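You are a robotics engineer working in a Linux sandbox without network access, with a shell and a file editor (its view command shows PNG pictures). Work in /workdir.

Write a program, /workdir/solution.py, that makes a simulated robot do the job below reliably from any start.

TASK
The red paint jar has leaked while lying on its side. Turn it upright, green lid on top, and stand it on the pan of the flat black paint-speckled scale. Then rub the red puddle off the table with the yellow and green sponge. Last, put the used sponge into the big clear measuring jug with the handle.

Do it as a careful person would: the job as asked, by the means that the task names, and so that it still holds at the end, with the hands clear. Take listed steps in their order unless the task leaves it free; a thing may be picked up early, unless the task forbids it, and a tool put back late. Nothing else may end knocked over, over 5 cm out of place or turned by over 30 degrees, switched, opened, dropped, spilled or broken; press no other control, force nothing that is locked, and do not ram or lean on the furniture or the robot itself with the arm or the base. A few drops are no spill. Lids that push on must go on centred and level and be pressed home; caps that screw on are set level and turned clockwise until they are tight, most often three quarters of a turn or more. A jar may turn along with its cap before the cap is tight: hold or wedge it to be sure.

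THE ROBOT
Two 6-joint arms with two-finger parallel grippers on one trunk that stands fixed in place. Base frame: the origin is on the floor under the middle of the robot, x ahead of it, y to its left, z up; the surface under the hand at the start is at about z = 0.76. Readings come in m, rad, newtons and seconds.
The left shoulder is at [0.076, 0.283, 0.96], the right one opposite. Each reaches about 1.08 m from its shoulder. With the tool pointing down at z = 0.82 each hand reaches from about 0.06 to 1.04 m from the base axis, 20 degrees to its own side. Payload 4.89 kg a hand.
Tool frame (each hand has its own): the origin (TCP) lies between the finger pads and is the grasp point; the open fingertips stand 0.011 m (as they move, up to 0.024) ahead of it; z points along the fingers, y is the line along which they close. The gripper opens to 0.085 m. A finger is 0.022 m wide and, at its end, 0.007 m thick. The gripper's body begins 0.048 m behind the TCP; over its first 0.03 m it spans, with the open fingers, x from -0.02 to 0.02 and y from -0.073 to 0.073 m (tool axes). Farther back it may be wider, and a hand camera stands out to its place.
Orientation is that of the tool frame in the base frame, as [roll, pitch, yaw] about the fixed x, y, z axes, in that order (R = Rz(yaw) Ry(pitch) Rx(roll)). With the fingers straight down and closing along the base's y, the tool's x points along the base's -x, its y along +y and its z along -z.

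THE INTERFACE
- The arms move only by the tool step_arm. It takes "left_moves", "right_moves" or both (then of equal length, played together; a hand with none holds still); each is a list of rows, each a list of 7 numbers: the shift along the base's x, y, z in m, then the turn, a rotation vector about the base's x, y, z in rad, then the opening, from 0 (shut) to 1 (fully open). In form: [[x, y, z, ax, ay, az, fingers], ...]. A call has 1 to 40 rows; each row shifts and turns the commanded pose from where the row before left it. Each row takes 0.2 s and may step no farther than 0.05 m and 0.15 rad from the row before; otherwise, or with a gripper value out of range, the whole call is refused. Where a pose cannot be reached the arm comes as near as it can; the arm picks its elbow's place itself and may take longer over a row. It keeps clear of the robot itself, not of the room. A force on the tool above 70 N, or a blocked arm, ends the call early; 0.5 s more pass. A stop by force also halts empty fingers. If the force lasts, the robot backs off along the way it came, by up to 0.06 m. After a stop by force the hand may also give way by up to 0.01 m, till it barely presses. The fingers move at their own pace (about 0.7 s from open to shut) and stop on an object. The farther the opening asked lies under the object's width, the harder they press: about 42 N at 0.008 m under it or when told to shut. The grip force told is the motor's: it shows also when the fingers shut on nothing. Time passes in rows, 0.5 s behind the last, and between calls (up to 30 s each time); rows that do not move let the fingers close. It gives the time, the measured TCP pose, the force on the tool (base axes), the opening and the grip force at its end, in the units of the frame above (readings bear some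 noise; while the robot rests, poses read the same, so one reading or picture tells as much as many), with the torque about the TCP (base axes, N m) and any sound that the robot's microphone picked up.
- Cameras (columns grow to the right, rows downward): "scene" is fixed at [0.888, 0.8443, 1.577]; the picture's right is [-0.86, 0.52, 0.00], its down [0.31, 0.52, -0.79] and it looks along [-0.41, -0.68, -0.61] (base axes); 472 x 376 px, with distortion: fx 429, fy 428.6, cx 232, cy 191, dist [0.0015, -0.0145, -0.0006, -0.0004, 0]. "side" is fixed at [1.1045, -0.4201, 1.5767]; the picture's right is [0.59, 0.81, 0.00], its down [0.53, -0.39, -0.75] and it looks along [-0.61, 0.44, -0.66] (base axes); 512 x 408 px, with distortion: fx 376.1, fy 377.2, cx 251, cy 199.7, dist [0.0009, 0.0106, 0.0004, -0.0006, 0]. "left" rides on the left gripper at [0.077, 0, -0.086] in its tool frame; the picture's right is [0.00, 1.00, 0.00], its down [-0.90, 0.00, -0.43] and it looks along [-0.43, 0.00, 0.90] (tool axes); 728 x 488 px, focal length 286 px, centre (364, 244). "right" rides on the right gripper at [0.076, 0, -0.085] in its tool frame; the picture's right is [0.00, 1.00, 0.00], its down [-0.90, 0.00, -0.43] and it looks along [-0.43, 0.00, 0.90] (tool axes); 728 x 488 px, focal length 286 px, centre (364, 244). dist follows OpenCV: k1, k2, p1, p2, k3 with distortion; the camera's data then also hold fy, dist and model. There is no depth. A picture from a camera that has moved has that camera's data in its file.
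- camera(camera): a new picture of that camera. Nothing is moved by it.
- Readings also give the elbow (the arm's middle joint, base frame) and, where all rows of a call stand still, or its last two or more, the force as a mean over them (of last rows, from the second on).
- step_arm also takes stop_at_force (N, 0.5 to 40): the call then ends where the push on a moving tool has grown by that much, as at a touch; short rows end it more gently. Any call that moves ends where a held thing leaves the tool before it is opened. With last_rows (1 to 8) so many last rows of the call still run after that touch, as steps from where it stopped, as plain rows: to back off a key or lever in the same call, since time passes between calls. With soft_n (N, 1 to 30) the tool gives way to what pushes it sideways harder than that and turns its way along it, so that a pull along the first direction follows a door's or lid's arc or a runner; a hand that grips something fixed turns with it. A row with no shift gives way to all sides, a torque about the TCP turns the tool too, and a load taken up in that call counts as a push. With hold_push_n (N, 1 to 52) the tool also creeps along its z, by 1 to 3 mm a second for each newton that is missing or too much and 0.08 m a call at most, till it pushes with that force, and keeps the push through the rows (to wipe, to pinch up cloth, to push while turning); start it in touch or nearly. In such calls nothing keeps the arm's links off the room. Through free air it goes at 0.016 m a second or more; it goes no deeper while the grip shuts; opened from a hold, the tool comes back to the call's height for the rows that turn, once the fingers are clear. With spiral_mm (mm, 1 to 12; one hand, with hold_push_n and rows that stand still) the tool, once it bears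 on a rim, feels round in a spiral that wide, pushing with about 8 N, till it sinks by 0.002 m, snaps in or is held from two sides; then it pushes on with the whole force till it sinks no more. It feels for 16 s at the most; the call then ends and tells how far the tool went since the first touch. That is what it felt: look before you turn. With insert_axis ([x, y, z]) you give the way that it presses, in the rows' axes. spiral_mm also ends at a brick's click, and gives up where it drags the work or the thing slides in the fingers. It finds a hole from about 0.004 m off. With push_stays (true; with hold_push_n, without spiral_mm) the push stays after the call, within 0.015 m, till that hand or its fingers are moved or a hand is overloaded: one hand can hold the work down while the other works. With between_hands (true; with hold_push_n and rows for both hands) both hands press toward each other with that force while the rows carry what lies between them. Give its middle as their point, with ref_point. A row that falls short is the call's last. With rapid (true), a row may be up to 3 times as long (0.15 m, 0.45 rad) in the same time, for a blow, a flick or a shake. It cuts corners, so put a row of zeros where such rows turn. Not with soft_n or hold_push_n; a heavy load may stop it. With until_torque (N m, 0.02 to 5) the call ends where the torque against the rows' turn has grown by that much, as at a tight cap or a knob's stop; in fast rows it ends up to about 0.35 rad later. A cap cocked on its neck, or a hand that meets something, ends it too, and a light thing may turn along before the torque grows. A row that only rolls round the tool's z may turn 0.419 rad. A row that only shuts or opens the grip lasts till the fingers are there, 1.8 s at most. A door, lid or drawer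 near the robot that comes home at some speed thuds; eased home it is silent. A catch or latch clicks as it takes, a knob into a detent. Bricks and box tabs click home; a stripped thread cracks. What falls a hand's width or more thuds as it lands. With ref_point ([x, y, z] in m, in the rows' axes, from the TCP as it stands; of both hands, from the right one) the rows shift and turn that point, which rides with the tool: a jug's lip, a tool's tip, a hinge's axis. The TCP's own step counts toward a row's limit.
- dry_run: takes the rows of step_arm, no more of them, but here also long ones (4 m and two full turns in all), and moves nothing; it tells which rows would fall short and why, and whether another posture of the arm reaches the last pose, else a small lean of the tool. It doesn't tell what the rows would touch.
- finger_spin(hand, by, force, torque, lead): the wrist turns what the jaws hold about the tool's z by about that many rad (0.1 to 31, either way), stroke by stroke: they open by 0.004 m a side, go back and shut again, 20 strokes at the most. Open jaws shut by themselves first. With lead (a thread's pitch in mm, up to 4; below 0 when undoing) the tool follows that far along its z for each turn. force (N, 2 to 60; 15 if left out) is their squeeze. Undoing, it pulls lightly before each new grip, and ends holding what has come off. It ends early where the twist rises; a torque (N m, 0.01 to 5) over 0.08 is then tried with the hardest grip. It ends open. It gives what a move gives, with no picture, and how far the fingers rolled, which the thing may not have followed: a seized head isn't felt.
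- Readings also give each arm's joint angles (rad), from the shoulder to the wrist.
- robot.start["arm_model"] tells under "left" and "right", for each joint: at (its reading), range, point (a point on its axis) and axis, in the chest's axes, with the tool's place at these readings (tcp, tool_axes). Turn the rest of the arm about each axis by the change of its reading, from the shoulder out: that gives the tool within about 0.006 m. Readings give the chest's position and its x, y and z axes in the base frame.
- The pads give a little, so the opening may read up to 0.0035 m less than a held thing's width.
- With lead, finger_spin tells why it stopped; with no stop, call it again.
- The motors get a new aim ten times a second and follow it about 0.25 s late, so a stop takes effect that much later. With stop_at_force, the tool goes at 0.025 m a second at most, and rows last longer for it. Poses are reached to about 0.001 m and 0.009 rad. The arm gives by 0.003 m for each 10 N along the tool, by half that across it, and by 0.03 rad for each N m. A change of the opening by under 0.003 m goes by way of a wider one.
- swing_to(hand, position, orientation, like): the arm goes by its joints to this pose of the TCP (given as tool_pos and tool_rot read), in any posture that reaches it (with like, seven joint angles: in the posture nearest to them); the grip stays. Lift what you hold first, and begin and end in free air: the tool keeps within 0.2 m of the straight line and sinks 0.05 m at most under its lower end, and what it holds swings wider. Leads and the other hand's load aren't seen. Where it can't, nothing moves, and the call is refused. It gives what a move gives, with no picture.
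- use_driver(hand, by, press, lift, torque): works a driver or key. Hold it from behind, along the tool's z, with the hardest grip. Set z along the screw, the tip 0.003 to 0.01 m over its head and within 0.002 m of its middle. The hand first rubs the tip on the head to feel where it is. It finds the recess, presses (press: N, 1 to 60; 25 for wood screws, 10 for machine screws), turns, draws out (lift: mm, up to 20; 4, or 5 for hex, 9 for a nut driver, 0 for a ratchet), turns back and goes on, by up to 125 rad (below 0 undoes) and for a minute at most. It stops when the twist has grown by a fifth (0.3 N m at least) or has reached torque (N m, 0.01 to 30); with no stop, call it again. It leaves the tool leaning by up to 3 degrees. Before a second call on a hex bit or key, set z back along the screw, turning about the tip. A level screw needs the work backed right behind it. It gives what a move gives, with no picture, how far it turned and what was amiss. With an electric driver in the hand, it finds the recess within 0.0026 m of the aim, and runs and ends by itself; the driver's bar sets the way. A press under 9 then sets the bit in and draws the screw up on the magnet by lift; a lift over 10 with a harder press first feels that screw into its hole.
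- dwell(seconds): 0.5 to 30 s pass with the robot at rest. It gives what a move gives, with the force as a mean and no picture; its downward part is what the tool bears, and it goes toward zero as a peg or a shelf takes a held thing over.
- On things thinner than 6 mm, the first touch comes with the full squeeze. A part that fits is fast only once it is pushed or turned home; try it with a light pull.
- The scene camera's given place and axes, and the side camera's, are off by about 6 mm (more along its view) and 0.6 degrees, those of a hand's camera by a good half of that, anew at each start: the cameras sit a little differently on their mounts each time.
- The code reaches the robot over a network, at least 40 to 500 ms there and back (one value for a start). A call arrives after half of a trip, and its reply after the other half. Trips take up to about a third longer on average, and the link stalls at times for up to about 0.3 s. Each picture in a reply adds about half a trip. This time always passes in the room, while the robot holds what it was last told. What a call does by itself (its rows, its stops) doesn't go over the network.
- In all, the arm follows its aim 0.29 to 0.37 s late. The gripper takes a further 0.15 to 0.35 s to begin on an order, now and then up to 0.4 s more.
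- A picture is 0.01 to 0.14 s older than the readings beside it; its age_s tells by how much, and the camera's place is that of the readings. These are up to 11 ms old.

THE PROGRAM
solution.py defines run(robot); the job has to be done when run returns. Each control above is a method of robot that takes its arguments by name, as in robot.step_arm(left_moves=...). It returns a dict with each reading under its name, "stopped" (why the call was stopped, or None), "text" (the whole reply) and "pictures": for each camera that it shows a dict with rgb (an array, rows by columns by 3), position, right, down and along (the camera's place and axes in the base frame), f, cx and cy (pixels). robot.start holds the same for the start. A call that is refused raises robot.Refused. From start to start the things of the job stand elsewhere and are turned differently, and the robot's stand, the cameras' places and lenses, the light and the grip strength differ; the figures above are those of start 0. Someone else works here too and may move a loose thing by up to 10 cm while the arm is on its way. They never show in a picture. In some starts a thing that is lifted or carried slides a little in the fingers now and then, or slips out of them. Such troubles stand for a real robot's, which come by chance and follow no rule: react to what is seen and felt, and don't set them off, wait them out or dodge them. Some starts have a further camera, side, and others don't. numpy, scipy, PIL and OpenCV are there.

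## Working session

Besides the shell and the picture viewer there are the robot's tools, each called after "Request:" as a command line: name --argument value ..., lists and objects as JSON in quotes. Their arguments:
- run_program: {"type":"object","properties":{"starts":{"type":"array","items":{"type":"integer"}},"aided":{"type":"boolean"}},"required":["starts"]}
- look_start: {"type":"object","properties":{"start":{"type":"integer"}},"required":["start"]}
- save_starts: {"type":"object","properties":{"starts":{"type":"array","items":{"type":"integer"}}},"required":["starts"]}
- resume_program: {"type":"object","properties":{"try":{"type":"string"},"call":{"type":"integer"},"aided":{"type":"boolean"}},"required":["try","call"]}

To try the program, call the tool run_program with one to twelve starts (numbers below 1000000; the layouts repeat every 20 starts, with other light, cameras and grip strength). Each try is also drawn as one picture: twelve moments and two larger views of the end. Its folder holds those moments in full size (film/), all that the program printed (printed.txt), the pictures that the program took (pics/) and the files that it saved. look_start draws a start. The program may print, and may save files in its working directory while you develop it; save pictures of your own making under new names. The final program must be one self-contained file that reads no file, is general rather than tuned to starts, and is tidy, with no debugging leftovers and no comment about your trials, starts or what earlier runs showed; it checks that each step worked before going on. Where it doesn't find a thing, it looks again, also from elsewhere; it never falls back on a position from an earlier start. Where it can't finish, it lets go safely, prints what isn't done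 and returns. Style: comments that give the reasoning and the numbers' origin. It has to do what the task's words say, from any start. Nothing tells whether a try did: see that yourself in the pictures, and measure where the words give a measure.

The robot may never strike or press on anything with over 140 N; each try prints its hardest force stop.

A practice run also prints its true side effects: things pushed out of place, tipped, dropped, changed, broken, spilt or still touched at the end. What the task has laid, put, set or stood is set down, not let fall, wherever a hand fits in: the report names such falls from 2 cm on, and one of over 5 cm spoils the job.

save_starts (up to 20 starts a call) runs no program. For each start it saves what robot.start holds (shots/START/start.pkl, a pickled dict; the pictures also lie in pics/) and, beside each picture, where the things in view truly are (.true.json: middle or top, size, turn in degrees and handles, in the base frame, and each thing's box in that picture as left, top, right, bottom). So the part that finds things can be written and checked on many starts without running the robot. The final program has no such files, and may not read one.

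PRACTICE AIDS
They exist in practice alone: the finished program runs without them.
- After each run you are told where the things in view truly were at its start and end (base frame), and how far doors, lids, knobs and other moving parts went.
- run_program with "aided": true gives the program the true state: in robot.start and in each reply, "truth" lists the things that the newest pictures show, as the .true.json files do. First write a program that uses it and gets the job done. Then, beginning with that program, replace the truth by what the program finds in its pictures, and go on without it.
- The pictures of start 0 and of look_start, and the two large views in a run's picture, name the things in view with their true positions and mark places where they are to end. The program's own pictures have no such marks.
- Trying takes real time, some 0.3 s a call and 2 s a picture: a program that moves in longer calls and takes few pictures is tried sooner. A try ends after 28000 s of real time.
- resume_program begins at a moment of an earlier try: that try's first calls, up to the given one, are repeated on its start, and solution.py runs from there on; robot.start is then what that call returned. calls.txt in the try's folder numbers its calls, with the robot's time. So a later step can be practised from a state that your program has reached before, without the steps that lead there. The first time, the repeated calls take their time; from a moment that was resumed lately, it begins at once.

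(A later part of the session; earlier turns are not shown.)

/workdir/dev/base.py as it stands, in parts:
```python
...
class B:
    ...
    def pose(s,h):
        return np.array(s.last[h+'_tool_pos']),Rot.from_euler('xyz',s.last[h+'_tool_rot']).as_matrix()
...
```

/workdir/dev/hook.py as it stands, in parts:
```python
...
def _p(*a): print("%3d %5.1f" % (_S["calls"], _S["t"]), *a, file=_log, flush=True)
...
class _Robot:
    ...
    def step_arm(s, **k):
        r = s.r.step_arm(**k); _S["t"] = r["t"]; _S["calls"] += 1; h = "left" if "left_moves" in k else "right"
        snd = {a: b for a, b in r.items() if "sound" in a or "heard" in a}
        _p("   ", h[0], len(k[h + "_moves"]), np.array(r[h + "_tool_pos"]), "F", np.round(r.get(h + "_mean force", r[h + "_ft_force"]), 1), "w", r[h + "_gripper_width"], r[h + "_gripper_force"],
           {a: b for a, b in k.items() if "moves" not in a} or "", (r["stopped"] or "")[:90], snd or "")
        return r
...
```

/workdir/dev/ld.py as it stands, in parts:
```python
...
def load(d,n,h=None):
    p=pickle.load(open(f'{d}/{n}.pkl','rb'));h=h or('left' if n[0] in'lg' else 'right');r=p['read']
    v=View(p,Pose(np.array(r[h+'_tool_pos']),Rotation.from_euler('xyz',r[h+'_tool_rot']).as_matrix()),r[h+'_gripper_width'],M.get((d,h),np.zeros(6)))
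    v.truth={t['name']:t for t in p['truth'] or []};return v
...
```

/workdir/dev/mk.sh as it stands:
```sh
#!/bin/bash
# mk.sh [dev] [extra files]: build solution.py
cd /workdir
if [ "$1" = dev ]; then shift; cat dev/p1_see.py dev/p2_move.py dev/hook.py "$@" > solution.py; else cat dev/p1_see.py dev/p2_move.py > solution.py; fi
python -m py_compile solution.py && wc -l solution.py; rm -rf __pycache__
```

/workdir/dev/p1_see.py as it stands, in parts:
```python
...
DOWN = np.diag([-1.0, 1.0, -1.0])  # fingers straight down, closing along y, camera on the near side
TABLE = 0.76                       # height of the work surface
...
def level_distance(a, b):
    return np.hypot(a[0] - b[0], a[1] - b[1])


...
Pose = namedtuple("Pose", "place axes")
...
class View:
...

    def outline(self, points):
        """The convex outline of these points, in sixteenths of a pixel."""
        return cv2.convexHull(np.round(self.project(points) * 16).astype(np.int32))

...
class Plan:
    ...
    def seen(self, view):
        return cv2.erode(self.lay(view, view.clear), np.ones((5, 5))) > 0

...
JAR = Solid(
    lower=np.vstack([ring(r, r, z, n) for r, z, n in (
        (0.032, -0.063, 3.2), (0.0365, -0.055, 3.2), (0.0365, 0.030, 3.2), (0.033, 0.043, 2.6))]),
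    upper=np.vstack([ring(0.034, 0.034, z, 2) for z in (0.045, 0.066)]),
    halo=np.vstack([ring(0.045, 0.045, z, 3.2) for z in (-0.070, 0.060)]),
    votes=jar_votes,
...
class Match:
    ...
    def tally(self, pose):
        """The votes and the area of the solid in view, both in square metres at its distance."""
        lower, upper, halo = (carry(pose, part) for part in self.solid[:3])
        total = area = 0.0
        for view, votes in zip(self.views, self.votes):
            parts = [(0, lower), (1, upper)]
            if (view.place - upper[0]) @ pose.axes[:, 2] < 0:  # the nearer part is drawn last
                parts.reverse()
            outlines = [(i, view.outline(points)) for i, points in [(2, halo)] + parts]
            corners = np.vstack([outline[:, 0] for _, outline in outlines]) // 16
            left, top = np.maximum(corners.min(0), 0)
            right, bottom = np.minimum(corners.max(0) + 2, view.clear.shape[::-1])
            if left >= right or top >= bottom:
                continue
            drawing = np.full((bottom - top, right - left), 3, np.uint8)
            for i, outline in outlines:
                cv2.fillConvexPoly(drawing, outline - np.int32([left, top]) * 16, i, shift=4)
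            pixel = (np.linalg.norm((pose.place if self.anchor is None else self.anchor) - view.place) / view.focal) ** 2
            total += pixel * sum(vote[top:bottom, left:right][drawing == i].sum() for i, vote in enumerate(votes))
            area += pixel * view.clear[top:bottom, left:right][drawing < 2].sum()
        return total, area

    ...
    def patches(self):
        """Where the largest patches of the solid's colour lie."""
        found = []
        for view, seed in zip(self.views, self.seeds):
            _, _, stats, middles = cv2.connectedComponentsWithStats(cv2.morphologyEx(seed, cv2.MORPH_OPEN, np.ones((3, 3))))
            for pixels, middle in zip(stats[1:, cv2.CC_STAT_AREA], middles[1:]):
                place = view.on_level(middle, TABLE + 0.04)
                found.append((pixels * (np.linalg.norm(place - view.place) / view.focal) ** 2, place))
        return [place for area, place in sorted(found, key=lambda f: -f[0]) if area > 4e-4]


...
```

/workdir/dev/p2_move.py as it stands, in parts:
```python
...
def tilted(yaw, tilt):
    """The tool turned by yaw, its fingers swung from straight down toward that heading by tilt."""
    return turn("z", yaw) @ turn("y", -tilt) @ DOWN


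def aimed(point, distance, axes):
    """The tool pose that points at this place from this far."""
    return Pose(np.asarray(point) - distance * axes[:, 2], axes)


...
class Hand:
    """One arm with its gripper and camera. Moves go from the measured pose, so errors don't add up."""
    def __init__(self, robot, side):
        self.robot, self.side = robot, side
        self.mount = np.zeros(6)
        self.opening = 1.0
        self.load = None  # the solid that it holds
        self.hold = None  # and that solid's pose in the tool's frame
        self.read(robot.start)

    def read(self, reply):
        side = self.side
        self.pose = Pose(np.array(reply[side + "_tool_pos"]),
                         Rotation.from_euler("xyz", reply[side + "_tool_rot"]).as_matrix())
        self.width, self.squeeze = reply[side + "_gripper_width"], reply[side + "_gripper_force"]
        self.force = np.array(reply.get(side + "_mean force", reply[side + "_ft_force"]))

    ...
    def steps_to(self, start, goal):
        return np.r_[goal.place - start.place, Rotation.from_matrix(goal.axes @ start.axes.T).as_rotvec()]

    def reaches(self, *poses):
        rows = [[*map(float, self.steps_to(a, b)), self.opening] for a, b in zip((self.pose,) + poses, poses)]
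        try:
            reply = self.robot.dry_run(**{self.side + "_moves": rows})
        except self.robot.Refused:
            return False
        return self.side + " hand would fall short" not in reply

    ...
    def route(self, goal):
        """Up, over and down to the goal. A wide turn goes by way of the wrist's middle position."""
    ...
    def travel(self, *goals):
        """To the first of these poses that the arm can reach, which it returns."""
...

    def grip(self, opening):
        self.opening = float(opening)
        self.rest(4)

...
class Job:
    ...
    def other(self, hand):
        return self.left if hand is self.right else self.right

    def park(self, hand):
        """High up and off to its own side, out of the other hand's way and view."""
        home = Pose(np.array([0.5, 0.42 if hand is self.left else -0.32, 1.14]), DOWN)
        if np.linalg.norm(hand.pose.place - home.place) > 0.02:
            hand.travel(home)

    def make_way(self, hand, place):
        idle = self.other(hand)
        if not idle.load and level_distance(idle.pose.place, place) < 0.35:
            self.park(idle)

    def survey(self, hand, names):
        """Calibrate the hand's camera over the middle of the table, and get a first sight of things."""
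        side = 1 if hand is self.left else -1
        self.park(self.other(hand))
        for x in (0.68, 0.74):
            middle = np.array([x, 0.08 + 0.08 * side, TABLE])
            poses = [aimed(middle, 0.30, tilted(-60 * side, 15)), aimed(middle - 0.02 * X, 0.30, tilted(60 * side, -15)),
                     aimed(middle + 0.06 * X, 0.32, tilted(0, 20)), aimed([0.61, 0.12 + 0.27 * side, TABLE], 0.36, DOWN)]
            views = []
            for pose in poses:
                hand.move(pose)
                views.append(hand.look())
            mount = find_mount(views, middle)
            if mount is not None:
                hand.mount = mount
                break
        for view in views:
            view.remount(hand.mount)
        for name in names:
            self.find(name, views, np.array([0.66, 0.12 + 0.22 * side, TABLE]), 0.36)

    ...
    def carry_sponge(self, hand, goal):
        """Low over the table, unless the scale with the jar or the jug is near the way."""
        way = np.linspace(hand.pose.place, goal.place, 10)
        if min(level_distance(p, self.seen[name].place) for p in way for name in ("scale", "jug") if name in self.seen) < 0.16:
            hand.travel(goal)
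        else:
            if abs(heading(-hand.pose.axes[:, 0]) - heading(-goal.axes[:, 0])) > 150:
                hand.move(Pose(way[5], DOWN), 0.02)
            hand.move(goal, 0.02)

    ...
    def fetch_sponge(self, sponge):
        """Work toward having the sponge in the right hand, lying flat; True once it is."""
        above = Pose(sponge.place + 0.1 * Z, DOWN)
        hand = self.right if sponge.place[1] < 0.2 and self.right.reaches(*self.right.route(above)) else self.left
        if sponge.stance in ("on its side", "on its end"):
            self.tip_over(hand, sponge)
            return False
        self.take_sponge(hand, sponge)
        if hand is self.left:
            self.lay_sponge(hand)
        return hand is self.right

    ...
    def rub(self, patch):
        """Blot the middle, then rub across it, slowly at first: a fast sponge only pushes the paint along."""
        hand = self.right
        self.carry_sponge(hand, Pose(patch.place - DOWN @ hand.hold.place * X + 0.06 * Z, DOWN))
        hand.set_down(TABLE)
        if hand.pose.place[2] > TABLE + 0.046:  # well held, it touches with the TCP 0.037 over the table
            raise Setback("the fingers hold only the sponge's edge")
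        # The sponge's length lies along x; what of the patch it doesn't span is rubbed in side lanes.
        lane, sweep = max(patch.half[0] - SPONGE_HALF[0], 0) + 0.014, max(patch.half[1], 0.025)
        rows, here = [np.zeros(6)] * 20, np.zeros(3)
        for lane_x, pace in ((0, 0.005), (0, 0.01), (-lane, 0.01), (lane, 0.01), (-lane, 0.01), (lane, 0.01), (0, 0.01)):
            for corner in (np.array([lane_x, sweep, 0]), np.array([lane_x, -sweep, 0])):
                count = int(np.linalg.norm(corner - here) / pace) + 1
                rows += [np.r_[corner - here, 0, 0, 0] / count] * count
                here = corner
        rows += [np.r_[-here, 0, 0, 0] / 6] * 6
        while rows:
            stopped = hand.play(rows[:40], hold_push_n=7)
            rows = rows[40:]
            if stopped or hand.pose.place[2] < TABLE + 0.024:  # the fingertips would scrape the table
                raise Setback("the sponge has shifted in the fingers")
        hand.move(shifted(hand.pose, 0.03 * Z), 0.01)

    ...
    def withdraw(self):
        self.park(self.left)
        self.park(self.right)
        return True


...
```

View /workdir/dev/v.png

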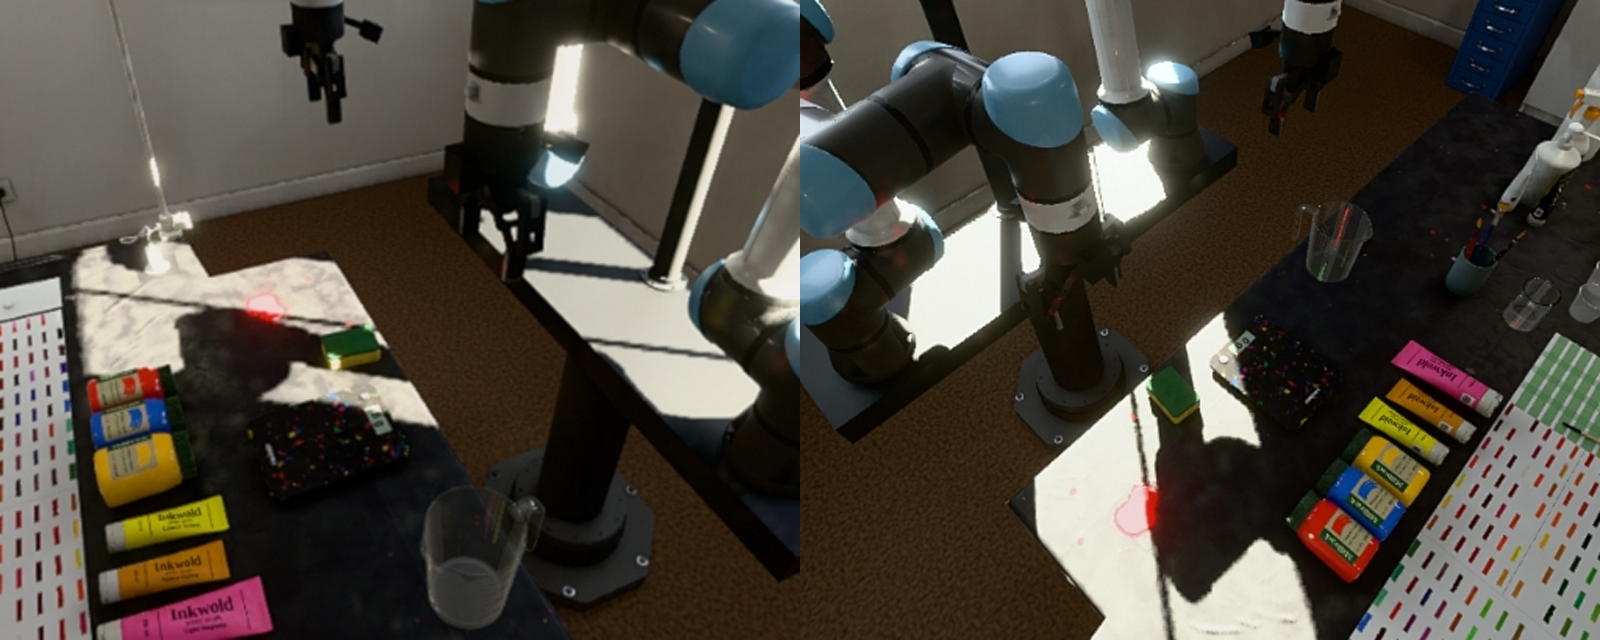

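```bash
cd /workdir; python - <<'E'
def edit(p,pairs):
    s=open(p).read()
    for a,b in pairs:
        assert s.count(a)==1,a
        s=s.replace(a,b)
    open(p,'w').write(s)
edit('dev/p2_move.py',[
('''        self.robot, self.side = robot, side
''','''        self.robot, self.side = robot, side
        self.sign = 1 if side == "left" else -1  # the way along y to its own side
        self.home = np.array([0.5, 0.05 + 0.37 * self.sign, 1.14])  # out of the other hand's way and view
'''),
('''    def park(self, hand):
        """High up and off to its own side, out of the other hand's way and view."""
        home = Pose(np.array([0.5, 0.42 if hand is self.left else -0.32, 1.14]), DOWN)
        if np.linalg.norm(hand.pose.place - home.place) > 0.02:
            hand.travel(home)

    def make_way(self, hand, place):
        idle = self.other(hand)
        if not idle.load and level_distance(idle.pose.place, place) < 0.35:
            self.park(idle)
''','''    def make_way(self, hand, place):
        """Send the other hand home, or farther out if this place lies near its home."""
        idle = self.other(hand)
        if not idle.load and (idle.pose.place[1] - place[1]) * idle.sign < 0.33:
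            idle.park(wide=(idle.home[1] - place[1]) * idle.sign < 0.22)
'''),
('''    def grip(self, opening):
''','''    def park(self, wide=False):
        place = self.home + wide * np.array([-0.1, 0.28 * self.sign, 0])
        if np.linalg.norm(self.pose.place - place) > 0.02:
            self.travel(Pose(place, DOWN))

    def grip(self, opening):
'''),
('''        side = 1 if hand is self.left else -1
        self.park(self.other(hand))
''','''        side = hand.sign
        self.other(hand).park()
'''),
('''            poses = [aimed(middle, 0.30, tilted(-60 * side, 15)), aimed(middle - 0.02 * X, 0.30, tilted(60 * side, -15)),
                     aimed(middle + 0.06 * X, 0.32, tilted(0, 20)), aimed([0.61, 0.12 + 0.27 * side, TABLE], 0.36, DOWN)]
''','''            poses = [aimed(middle, 0.30, tilted(-60 * side, 15)),
                     aimed(middle - 0.02 * X, 0.30, tilted(60 * side, -15)),
                     aimed(middle + 0.06 * X, 0.32, tilted(0, 20)),
                     aimed([0.61, 0.12 + 0.27 * side, TABLE], 0.36, DOWN)]
'''),
('''        if min(level_distance(p, self.seen[name].place) for p in way for name in ("scale", "jug") if name in self.seen) < 0.16:
''','''        obstacles = [self.seen[name].place for name in ("scale", "jug") if name in self.seen]
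        if any(level_distance(a, b) < 0.16 for a, b in itertools.product(way, obstacles)):
'''),
('''        for lane_x, pace in ((0, 0.005), (0, 0.01), (-lane, 0.01), (lane, 0.01), (-lane, 0.01), (lane, 0.01), (0, 0.01)):
''','''        for lane_x, pace in [(0, 0.005)] + [(x, 0.01) for x in (0, -lane, lane, -lane, lane, 0)]:
'''),
('''        self.park(self.left)
        self.park(self.right)
''','''        self.left.park()
        self.right.park()
'''),
])
edit('dev/p1_see.py',[
('''            pixel = (np.linalg.norm((pose.place if self.anchor is None else self.anchor) - view.place) / view.focal) ** 2
''','''            pixel = view.pixel_area(pose.place if self.anchor is None else self.anchor)
'''),
('''            _, _, stats, middles = cv2.connectedComponentsWithStats(cv2.morphologyEx(seed, cv2.MORPH_OPEN, np.ones((3, 3))))
''','''            solid_colour = cv2.morphologyEx(seed, cv2.MORPH_OPEN, np.ones((3, 3)))
            _, _, stats, middles = cv2.connectedComponentsWithStats(solid_colour)
'''),
('''                found.append((pixels * (np.linalg.norm(place - view.place) / view.focal) ** 2, place))
''','''                found.append((pixels * view.pixel_area(place), place))
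'''),
('''    def outline(self, points):
''','''    def pixel_area(self, place):
        return (np.linalg.norm(place - self.place) / self.focal) ** 2

    def outline(self, points):
'''),
])
E
grep -n "park" dev/p2_move.py; bash dev/mk.sh; awk 'length>120{print FILENAME": "FNR": "length}' dev/p1_see.py dev/p2_move.py
cat > dev/x_dazzle.py <<'E'

# experiment: the right camera is made 30% brighter whenever the sponge is looked for
_cam = _Robot.camera
def _cam2(s, camera):
    r = _cam(s, camera)
    if camera == "right" and _S.get("dazzle"):
        p = r["pictures"]["right"]; p["rgb"] = np.uint8(np.clip(p["rgb"] * 1.3, 0, 255))
    return r
_Robot.camera = _cam2
_loc, _take = Job.locate, Job.take_sponge
def _loc2(self, name, hand=None):
    _S["dazzle"] = name == "sponge"
    try: return _loc(self, name, hand)
    finally: _S["dazzle"] = False
def _take2(self, *a):
    _S["dazzle"] = True
    try: return _take(self, *a)
    finally: _S["dazzle"] = False
Job.locate, Job.take_sponge = _loc2, _take2
E
bash dev/mk.sh dev dev/x_dazzle.py
```

```text
134:    def park(self, wide=False):
223:            idle.park(wide=(idle.home[1] - place[1]) * idle.sign < 0.22)
228:        self.other(hand).park()
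738:        self.left.park()
739:        self.right.park()
1289 solution.py
1367 solution.py
```

Request:
run_program --starts '[1101,25]' --aided true

```text
start 1101: the program ran to its end; ended at 416 s after 266 calls; force stops 0; side effects: none; picture: runs/026_start1101/film.png
truly, at the start (base frame, m): red paint jar middle [0.863, -0.089, 0.796], turned 90.0 degrees; paint scale pan top [0.618, 0.1, 0.778], turned -90.0 degrees; sponge middle [0.523, -0.152, 0.776]; measuring jug middle [0.615, 0.383, 0.832], turned -14.0 degrees
truly, at the end (base frame, m): red paint jar middle [0.617, 0.097, 0.841], turned 20.0 degrees; paint scale pan top [0.618, 0.1, 0.778], turned -90.0 degrees; sponge middle [0.597, 0.388, 0.811]; measuring jug middle [0.615, 0.383, 0.832], turned -14.0 degrees; narrow flat brush middle [0.746, 0.548, 0.865], turned -40.0 degrees; wide flat brush middle [0.755, 0.597, 0.865], turned -160.0 degrees; paint jar lid middle [0.617, 0.097, 0.896], turned 20.0 degrees; detail brush middle [0.794, 0.565, 0.865], turned 80.0 degrees
truly, parts that move: paint scale tare button slides from 0 (shut) to 2 (open) mm: -0 at the start, -0 to -0 on the way, -0 at the end; lemon tube lid turns from 0 (shut) to 150 (open) degrees: -0 at the start, -0 to -0 on the way, -0 at the end; ochre tube lid turns from 0 (shut) to 150 (open) degrees: -0 at the start, -0 to -0 on the way, -0 at the end; magenta tube lid turns from 0 (shut) to 150 (open) degrees: 0 at the start, 0 to 0 on the way, 0 at the end; clamp lamp key slides from 0 (shut) to 2 (open) mm: -0 at the start, -0 to -0 on the way, -0 at the end
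Done: the jar stands on the scale, the puddle is gone and the sponge is in the jug.

start 25: the program ran to its end; ended at 436 s after 255 calls; force stops 0; side effects: none; picture: runs/026_start25/film.png
truly, at the start (base frame, m): red paint jar middle [0.863, -0.089, 0.796], turned 90.0 degrees; paint scale pan top [0.618, 0.1, 0.778], turned -90.0 degrees; sponge middle [0.48, -0.235, 0.776]; measuring jug middle [0.655, 0.361, 0.832], turned -90.0 degrees
truly, at the end (base frame, m): red paint jar middle [0.619, 0.099, 0.841], turned 20.0 degrees; paint scale pan top [0.618, 0.1, 0.778], turned -90.0 degrees; sponge middle [0.653, 0.373, 0.811]; measuring jug middle [0.655, 0.361, 0.832], turned -90.0 degrees; narrow flat brush middle [0.746, 0.548, 0.865], turned -40.0 degrees; wide flat brush middle [0.755, 0.597, 0.865], turned -160.0 degrees; paint jar lid middle [0.619, 0.099, 0.896], turned 20.0 degrees; detail brush middle [0.794, 0.565, 0.865], turned 80.0 degrees
truly, parts that move: paint scale tare button slides from 0 (shut) to 2 (open) mm: -0 at the start, -0 to -0 on the way, -0 at the end; lemon tube lid turns from 0 (shut) to 150 (open) degrees: -0 at the start, -0 to -0 on the way, -0 at the end; ochre tube lid turns from 0 (shut) to 150 (open) degrees: -0 at the start, -0 to -0 on the way, -0 at the end; magenta tube lid turns from 0 (shut) to 150 (open) degrees: 0 at the start, 0 to 0 on the way, 0 at the end; clamp lamp key slides from 0 (shut) to 2 (open) mm: -0 at the start, -0 to -0 on the way, -0 at the end
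Done: the jar stands on the scale, the puddle is gone and the sponge is in the jug.
```

```bash
cd /workdir; for s in 1101 25; do echo == $s; awk '/wipe_puddle/{f=1} f' runs/026_start$s/trace.txt | grep -v "^ *[0-9]* *[0-9.]* *[lr] [0-9]" | cut -c1-130 | head -70; done
```

```text
== 1101
106 160.8 > wipe_puddle
106 160.8 > locate
113 165.0   look v022r 5 white 0.05
119 169.8   look v023r 4 white 0.05
119 169.8 = find puddle [ 0.61  -0.268] [0.048 0.047] 67.0
119 169.8 > locate
126 174.3   look v024r 5 white 0.31
133 179.1   look v025r 5 white 0.32
133 179.1 = find sponge None
138 191.0   look v026l 1 white 0.00
141 193.8   look v027l 1 white 0.00
141 193.8 = find sponge flat [ 0.522 -0.153  0.776] x71 z-180 q0.83
141 193.8 > fetch_sponge
142 193.8    dry {'right hand would fall short': 'row 1, 2 (row 1: the arm would meet the other arm; short by 0.125 m and 0.0 rad;
142 193.8 > take_sponge
148 201.0   look v028l 3 white 0.03
148 201.0 = confirm sponge flat [ 0.522 -0.153  0.776] x71 z-180 q0.91
152 212.3 > lay_sponge
152 212.3 > carry_sponge
158 229.1 > wipe_puddle
158 229.1 > locate
164 239.8 TRUTH sponge [0.611, -0.164, 0.776] None None
168 239.8   look v029r 5 white 0.27
175 244.9   look v030r 5 white 0.25
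175 244.9 = find sponge flat [ 0.612 -0.163  0.776] x179 z-180 q0.42
175 244.9 > fetch_sponge
176 244.9 > take_sponge
184 252.4   look v031r 5 white 0.41
184 252.4 = confirm sponge flat [ 0.612 -0.162  0.776] x-180 z-180 q0.40
188 264.0 > rub
188 264.0 > carry_sponge
199 316.6 TRUTH sponge [0.638, -0.127, 0.862] None None
203 316.6   look v032r 5 white 0.03
203 316.6 = find_traces None
203 316.6 > stow_sponge
203 316.6 > hand_over
203 316.6 > carry_sponge
205 321.2 TRUTH sponge [0.61, -0.164, 0.809] None None
205 321.2   look v033r 1 white 0.01
205 321.2 = find_held [0.006 0.    0.02 ]
217 349.2 TRUTH sponge [0.61, -0.15, 0.838] None None
221 349.2   look v034r 5 white 0.13
221 349.2 = find_held [ 0.002 -0.     0.046]
222 353.9 > lower_into_jug
227 362.7 TRUTH sponge [0.603, 0.387, 0.977] None None
227 362.7   look v035l 1 white 0.00
227 362.7 = find_jug upright [0.602 0.387 0.905] x0 z-180 q0.50
229 371.7 > leave_in_jug
231 374.0 TRUTH sponge [0.597, 0.388, 0.811] None None
231 374.0   look v036l 1 white 0.00
231 374.0 = sponge_under_hand 10143
233 376.6   look v037l 1 white 0.00
233 376.6 = sponge_under_hand 5978
235 382.0 > stow_sponge
235 382.0 > sponge_in_jug
235 382.0 > locate
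238 384.2   look v038l 1 white 0.03
241 386.9   look v039l 1 white 0.00
241 386.9 = find_jug upright [0.601 0.387 0.905] x0 z-180 q0.45
241 386.9 = find jug upright [0.601 0.387 0.905] x0 z-180 q0.45
244 389.8   look v040l 1 white 0.00
244 389.8 = sponge_shows 0.0024679999999999997
244 389.8 > stand_jar
244 389.8 > locate
251 399.6   look v041r 2 white 0.00
254 402.8   look v042r 1 white 0.02
254 402.8 = find jar upright [0.617 0.098 0.841] x117 z-180 q1.02
254 402.8 > locate
258 405.6   look v043r 2 white 0.02
264 409.0   look v044r 4 white 0.00
== 25
110 174.0 > wipe_puddle
110 174.0 > locate
113 178.4   look v022r 1 white 0.05
120 181.6   look v023r 5 white 0.03
120 181.6 = find puddle [ 0.599 -0.269] [0.045 0.049] 64.8
120 181.6 > locate
127 186.9   look v024r 5 white 0.19
134 192.2   look v025r 5 white 0.26
134 192.2 = find sponge None
139 204.4   look v026l 1 white 0.04
142 207.6   look v027l 1 white 0.04
142 207.6 = find sponge flat [ 0.477 -0.235  0.776] x156 z-180 q0.77
142 207.6 > fetch_sponge
143 207.6    dry {'right hand would fall short': 'row 1, 2 (row 1: the arm would meet the other arm; short by 0.132 m and 0.0 rad;
143 207.6 > take_sponge
147 213.9   look v028l 1 white 0.00
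147 213.9 = confirm sponge flat [ 0.479 -0.234  0.776] x156 z-180 q0.77
151 225.0 > lay_sponge
151 225.0 > carry_sponge
157 242.1 > wipe_puddle
157 242.1 > locate
163 253.3 TRUTH sponge [0.6, -0.162, 0.776] None None
167 253.3   look v029r 5 white 0.23
174 258.7   look v030r 5 white 0.22
174 258.7 = find sponge flat [ 0.603 -0.16   0.776] x-2 z-180 q0.56
174 258.7 > fetch_sponge
175 258.7 > take_sponge
183 266.9   look v031r 5 white 0.39
183 266.9 = confirm sponge flat [ 0.603 -0.16   0.776] x-6 z-180 q0.58
187 280.9 > rub
187 280.9 > carry_sponge
198 336.7 TRUTH sponge [0.625, -0.129, 0.86] None None
198 336.7   look v032r 1 white 0.01
198 336.7 = find_traces None
198 336.7 > stow_sponge
198 336.7 > hand_over
198 336.7 > carry_sponge
200 339.5 TRUTH sponge [0.596, -0.163, 0.808] None None
202 339.5   look v033r 3 white 0.00
202 339.5 = find_held [0.01  0.    0.016]
214 370.0 TRUTH sponge [0.601, -0.152, 0.841] None None
215 370.0   look v034r 2 white 0.01
215 370.0 = find_held [ 0.001 -0.     0.047]
216 373.4 > lower_into_jug
221 382.5 TRUTH sponge [0.655, 0.375, 0.979] None None
221 382.5   look v035l 1 white 0.01
221 382.5 = find_jug upright [0.655 0.376 0.905] x0 z-180 q0.44
223 391.7 > leave_in_jug
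225 393.9 TRUTH sponge [0.653, 0.374, 0.811] None None
225 393.9   look v036l 1 white 0.00
225 393.9 = sponge_under_hand 8831
227 396.6   look v037l 1 white 0.00
227 396.6 = sponge_under_hand 5920
229 402.2 > stow_sponge
229 402.2 > sponge_in_jug
229 402.2 > locate
232 404.8   look v038l 1 white 0.03
235 407.9   look v039l 1 white 0.00
235 407.9 = find_jug upright [0.655 0.376 0.905] x0 z-180 q0.43
235 407.9 = find jug upright [0.655 0.376 0.905] x0 z-180 q0.43
238 411.0   look v040l 1 white 0.00
238 411.0 = sponge_shows 0.002508
238 411.0 > stand_jar
238 411.0 > locate
244 421.2   look v041r 1 white 0.02
247 424.1   look v042r 1 white 0.04
247 424.1 = find jar upright [0.619 0.099 0.841] x-65 z-180 q1.03
247 424.1 > locate
250 427.1   look v043r 1 white 0.01
253 430.1   look v044r 1 white 0.01
```

View /workdir/runs/026_start25/film.png

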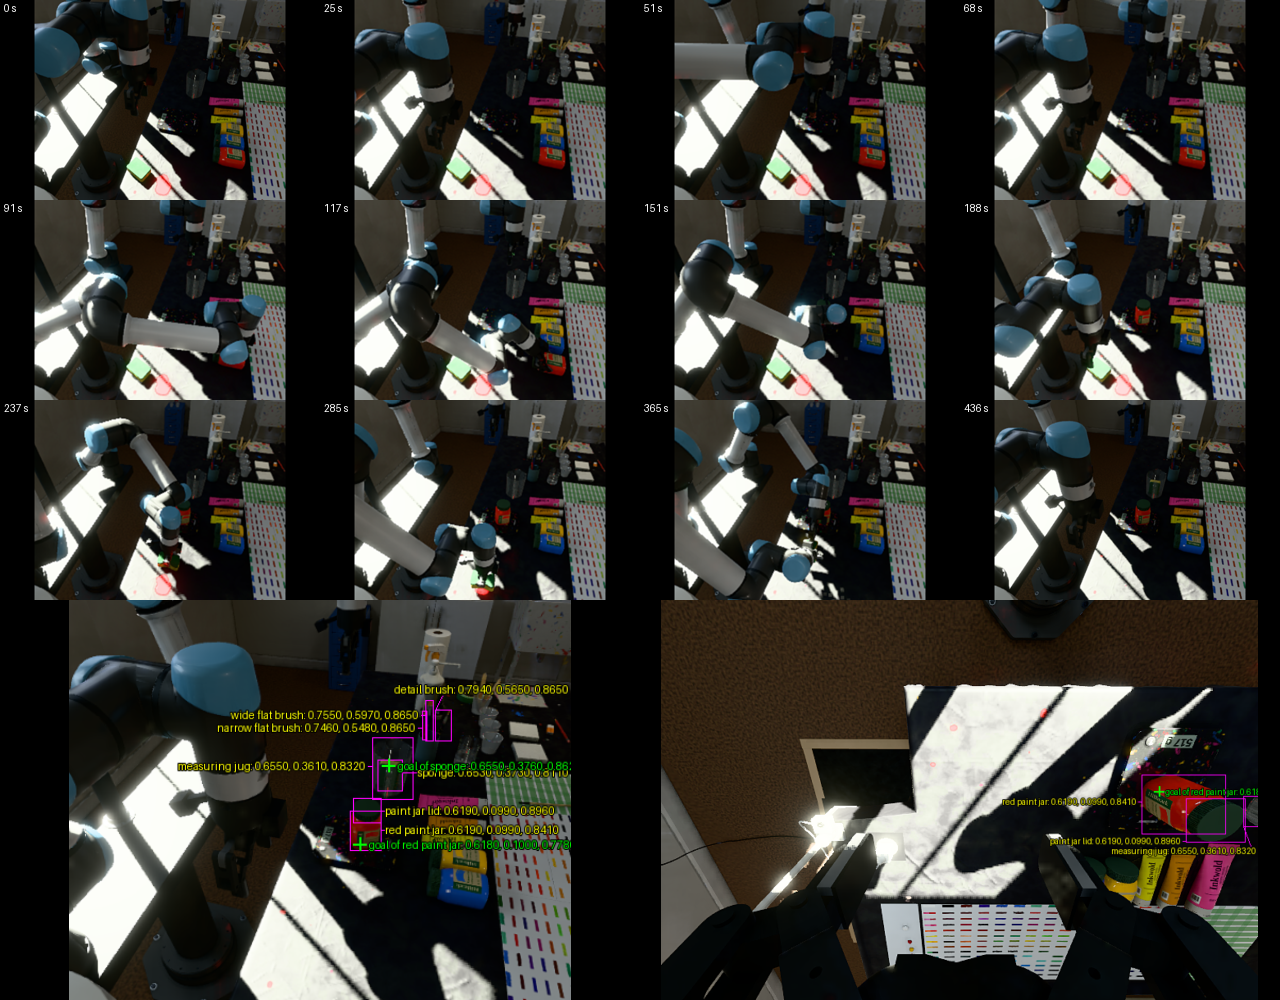

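```bash
cd /workdir; cat > dev/ed.py <<'E'
def edit(p,pairs):
    s=open(p).read()
    for a,b in pairs:
        assert s.count(a)==1,a
        s=s.replace(a,b)
    open(p,'w').write(s)
E
python - <<'E'
exec(open('dev/ed.py').read())
edit('dev/p2_move.py',[
('''        above = Pose(sponge.place + 0.1 * Z, DOWN)
        hand = self.right if sponge.place[1] < 0.2 and self.right.reaches(*self.right.route(above)) else self.left
''','''        hand = self.right if sponge.place[1] < 0.2 else self.left
        self.make_way(hand, sponge.place)
        if not hand.reaches(*hand.route(Pose(sponge.place + 0.1 * Z, DOWN))):
            hand = self.other(hand)
''')])
E
cat > dev/mkdrop.py <<'E'
# mkdrop.py start:what:k:part ... -> dev/x_drop.py   (what: J jar, R sponge in right, L sponge in left)
import sys,pickle
T={}
for a in sys.argv[1:]:
    s,w,k,f=a.split(':');S=pickle.load(open(f'/workdir/shots/{s}/start.pkl','rb'))
    T[tuple(S['left_tool_pos'])+tuple(S['right_tool_pos'])+(round(float(S['pictures']['scene']['position'][0]),4),)]=(w,int(k),float(f))
assert len(T)==len(sys.argv)-1
open('/workdir/dev/x_drop.py','w').write('''

# experiment: the fingers are opened once, at a chosen moment
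_DROPS = %r
_move = Hand.move; _N = {"J": 0, "R": 0, "L": 0}
def _move2(self, goal, *a, **k):
    if self.load:
        S = self.robot.start
        me = np.r_[S["left_tool_pos"], S["right_tool_pos"], S["pictures"]["scene"]["position"][0]]
        w, n, part = _DROPS[min(_DROPS, key=lambda key: abs(me - key).sum())]
        what = "J" if self.load is JAR else self.side[0].upper(); _N[what] += 1
        if what == w and _N[w] == n:
            d = self.steps_to(self.pose, goal) * part
            _move(self, Pose(self.pose.place + d[:3], Rotation.from_rotvec(d[3:]).as_matrix() @ self.pose.axes), *a, **k)
            _p("DROP", w, n, part); print("DROP", w, n, part)
            self.robot.step_arm(**{self.side + "_moves": [[0] * 6 + [1.0]] * 6})
    return _move(self, goal, *a, **k)
Hand.move = _move2
''' % T)
E
python dev/mkdrop.py 5012:J:2:0.5 5013:J:2:1 5014:J:3:0.5 5015:J:3:1 5016:J:4:0.5 5017:J:4:1 5018:J:6:0.5 5019:J:6:0.72 5000:R:6:1 5001:L:1:0.5 5002:L:2:0.4 5003:L:2:0.8 && bash dev/mk.sh dev dev/x_drop.py
```

```text
1368 solution.py
```

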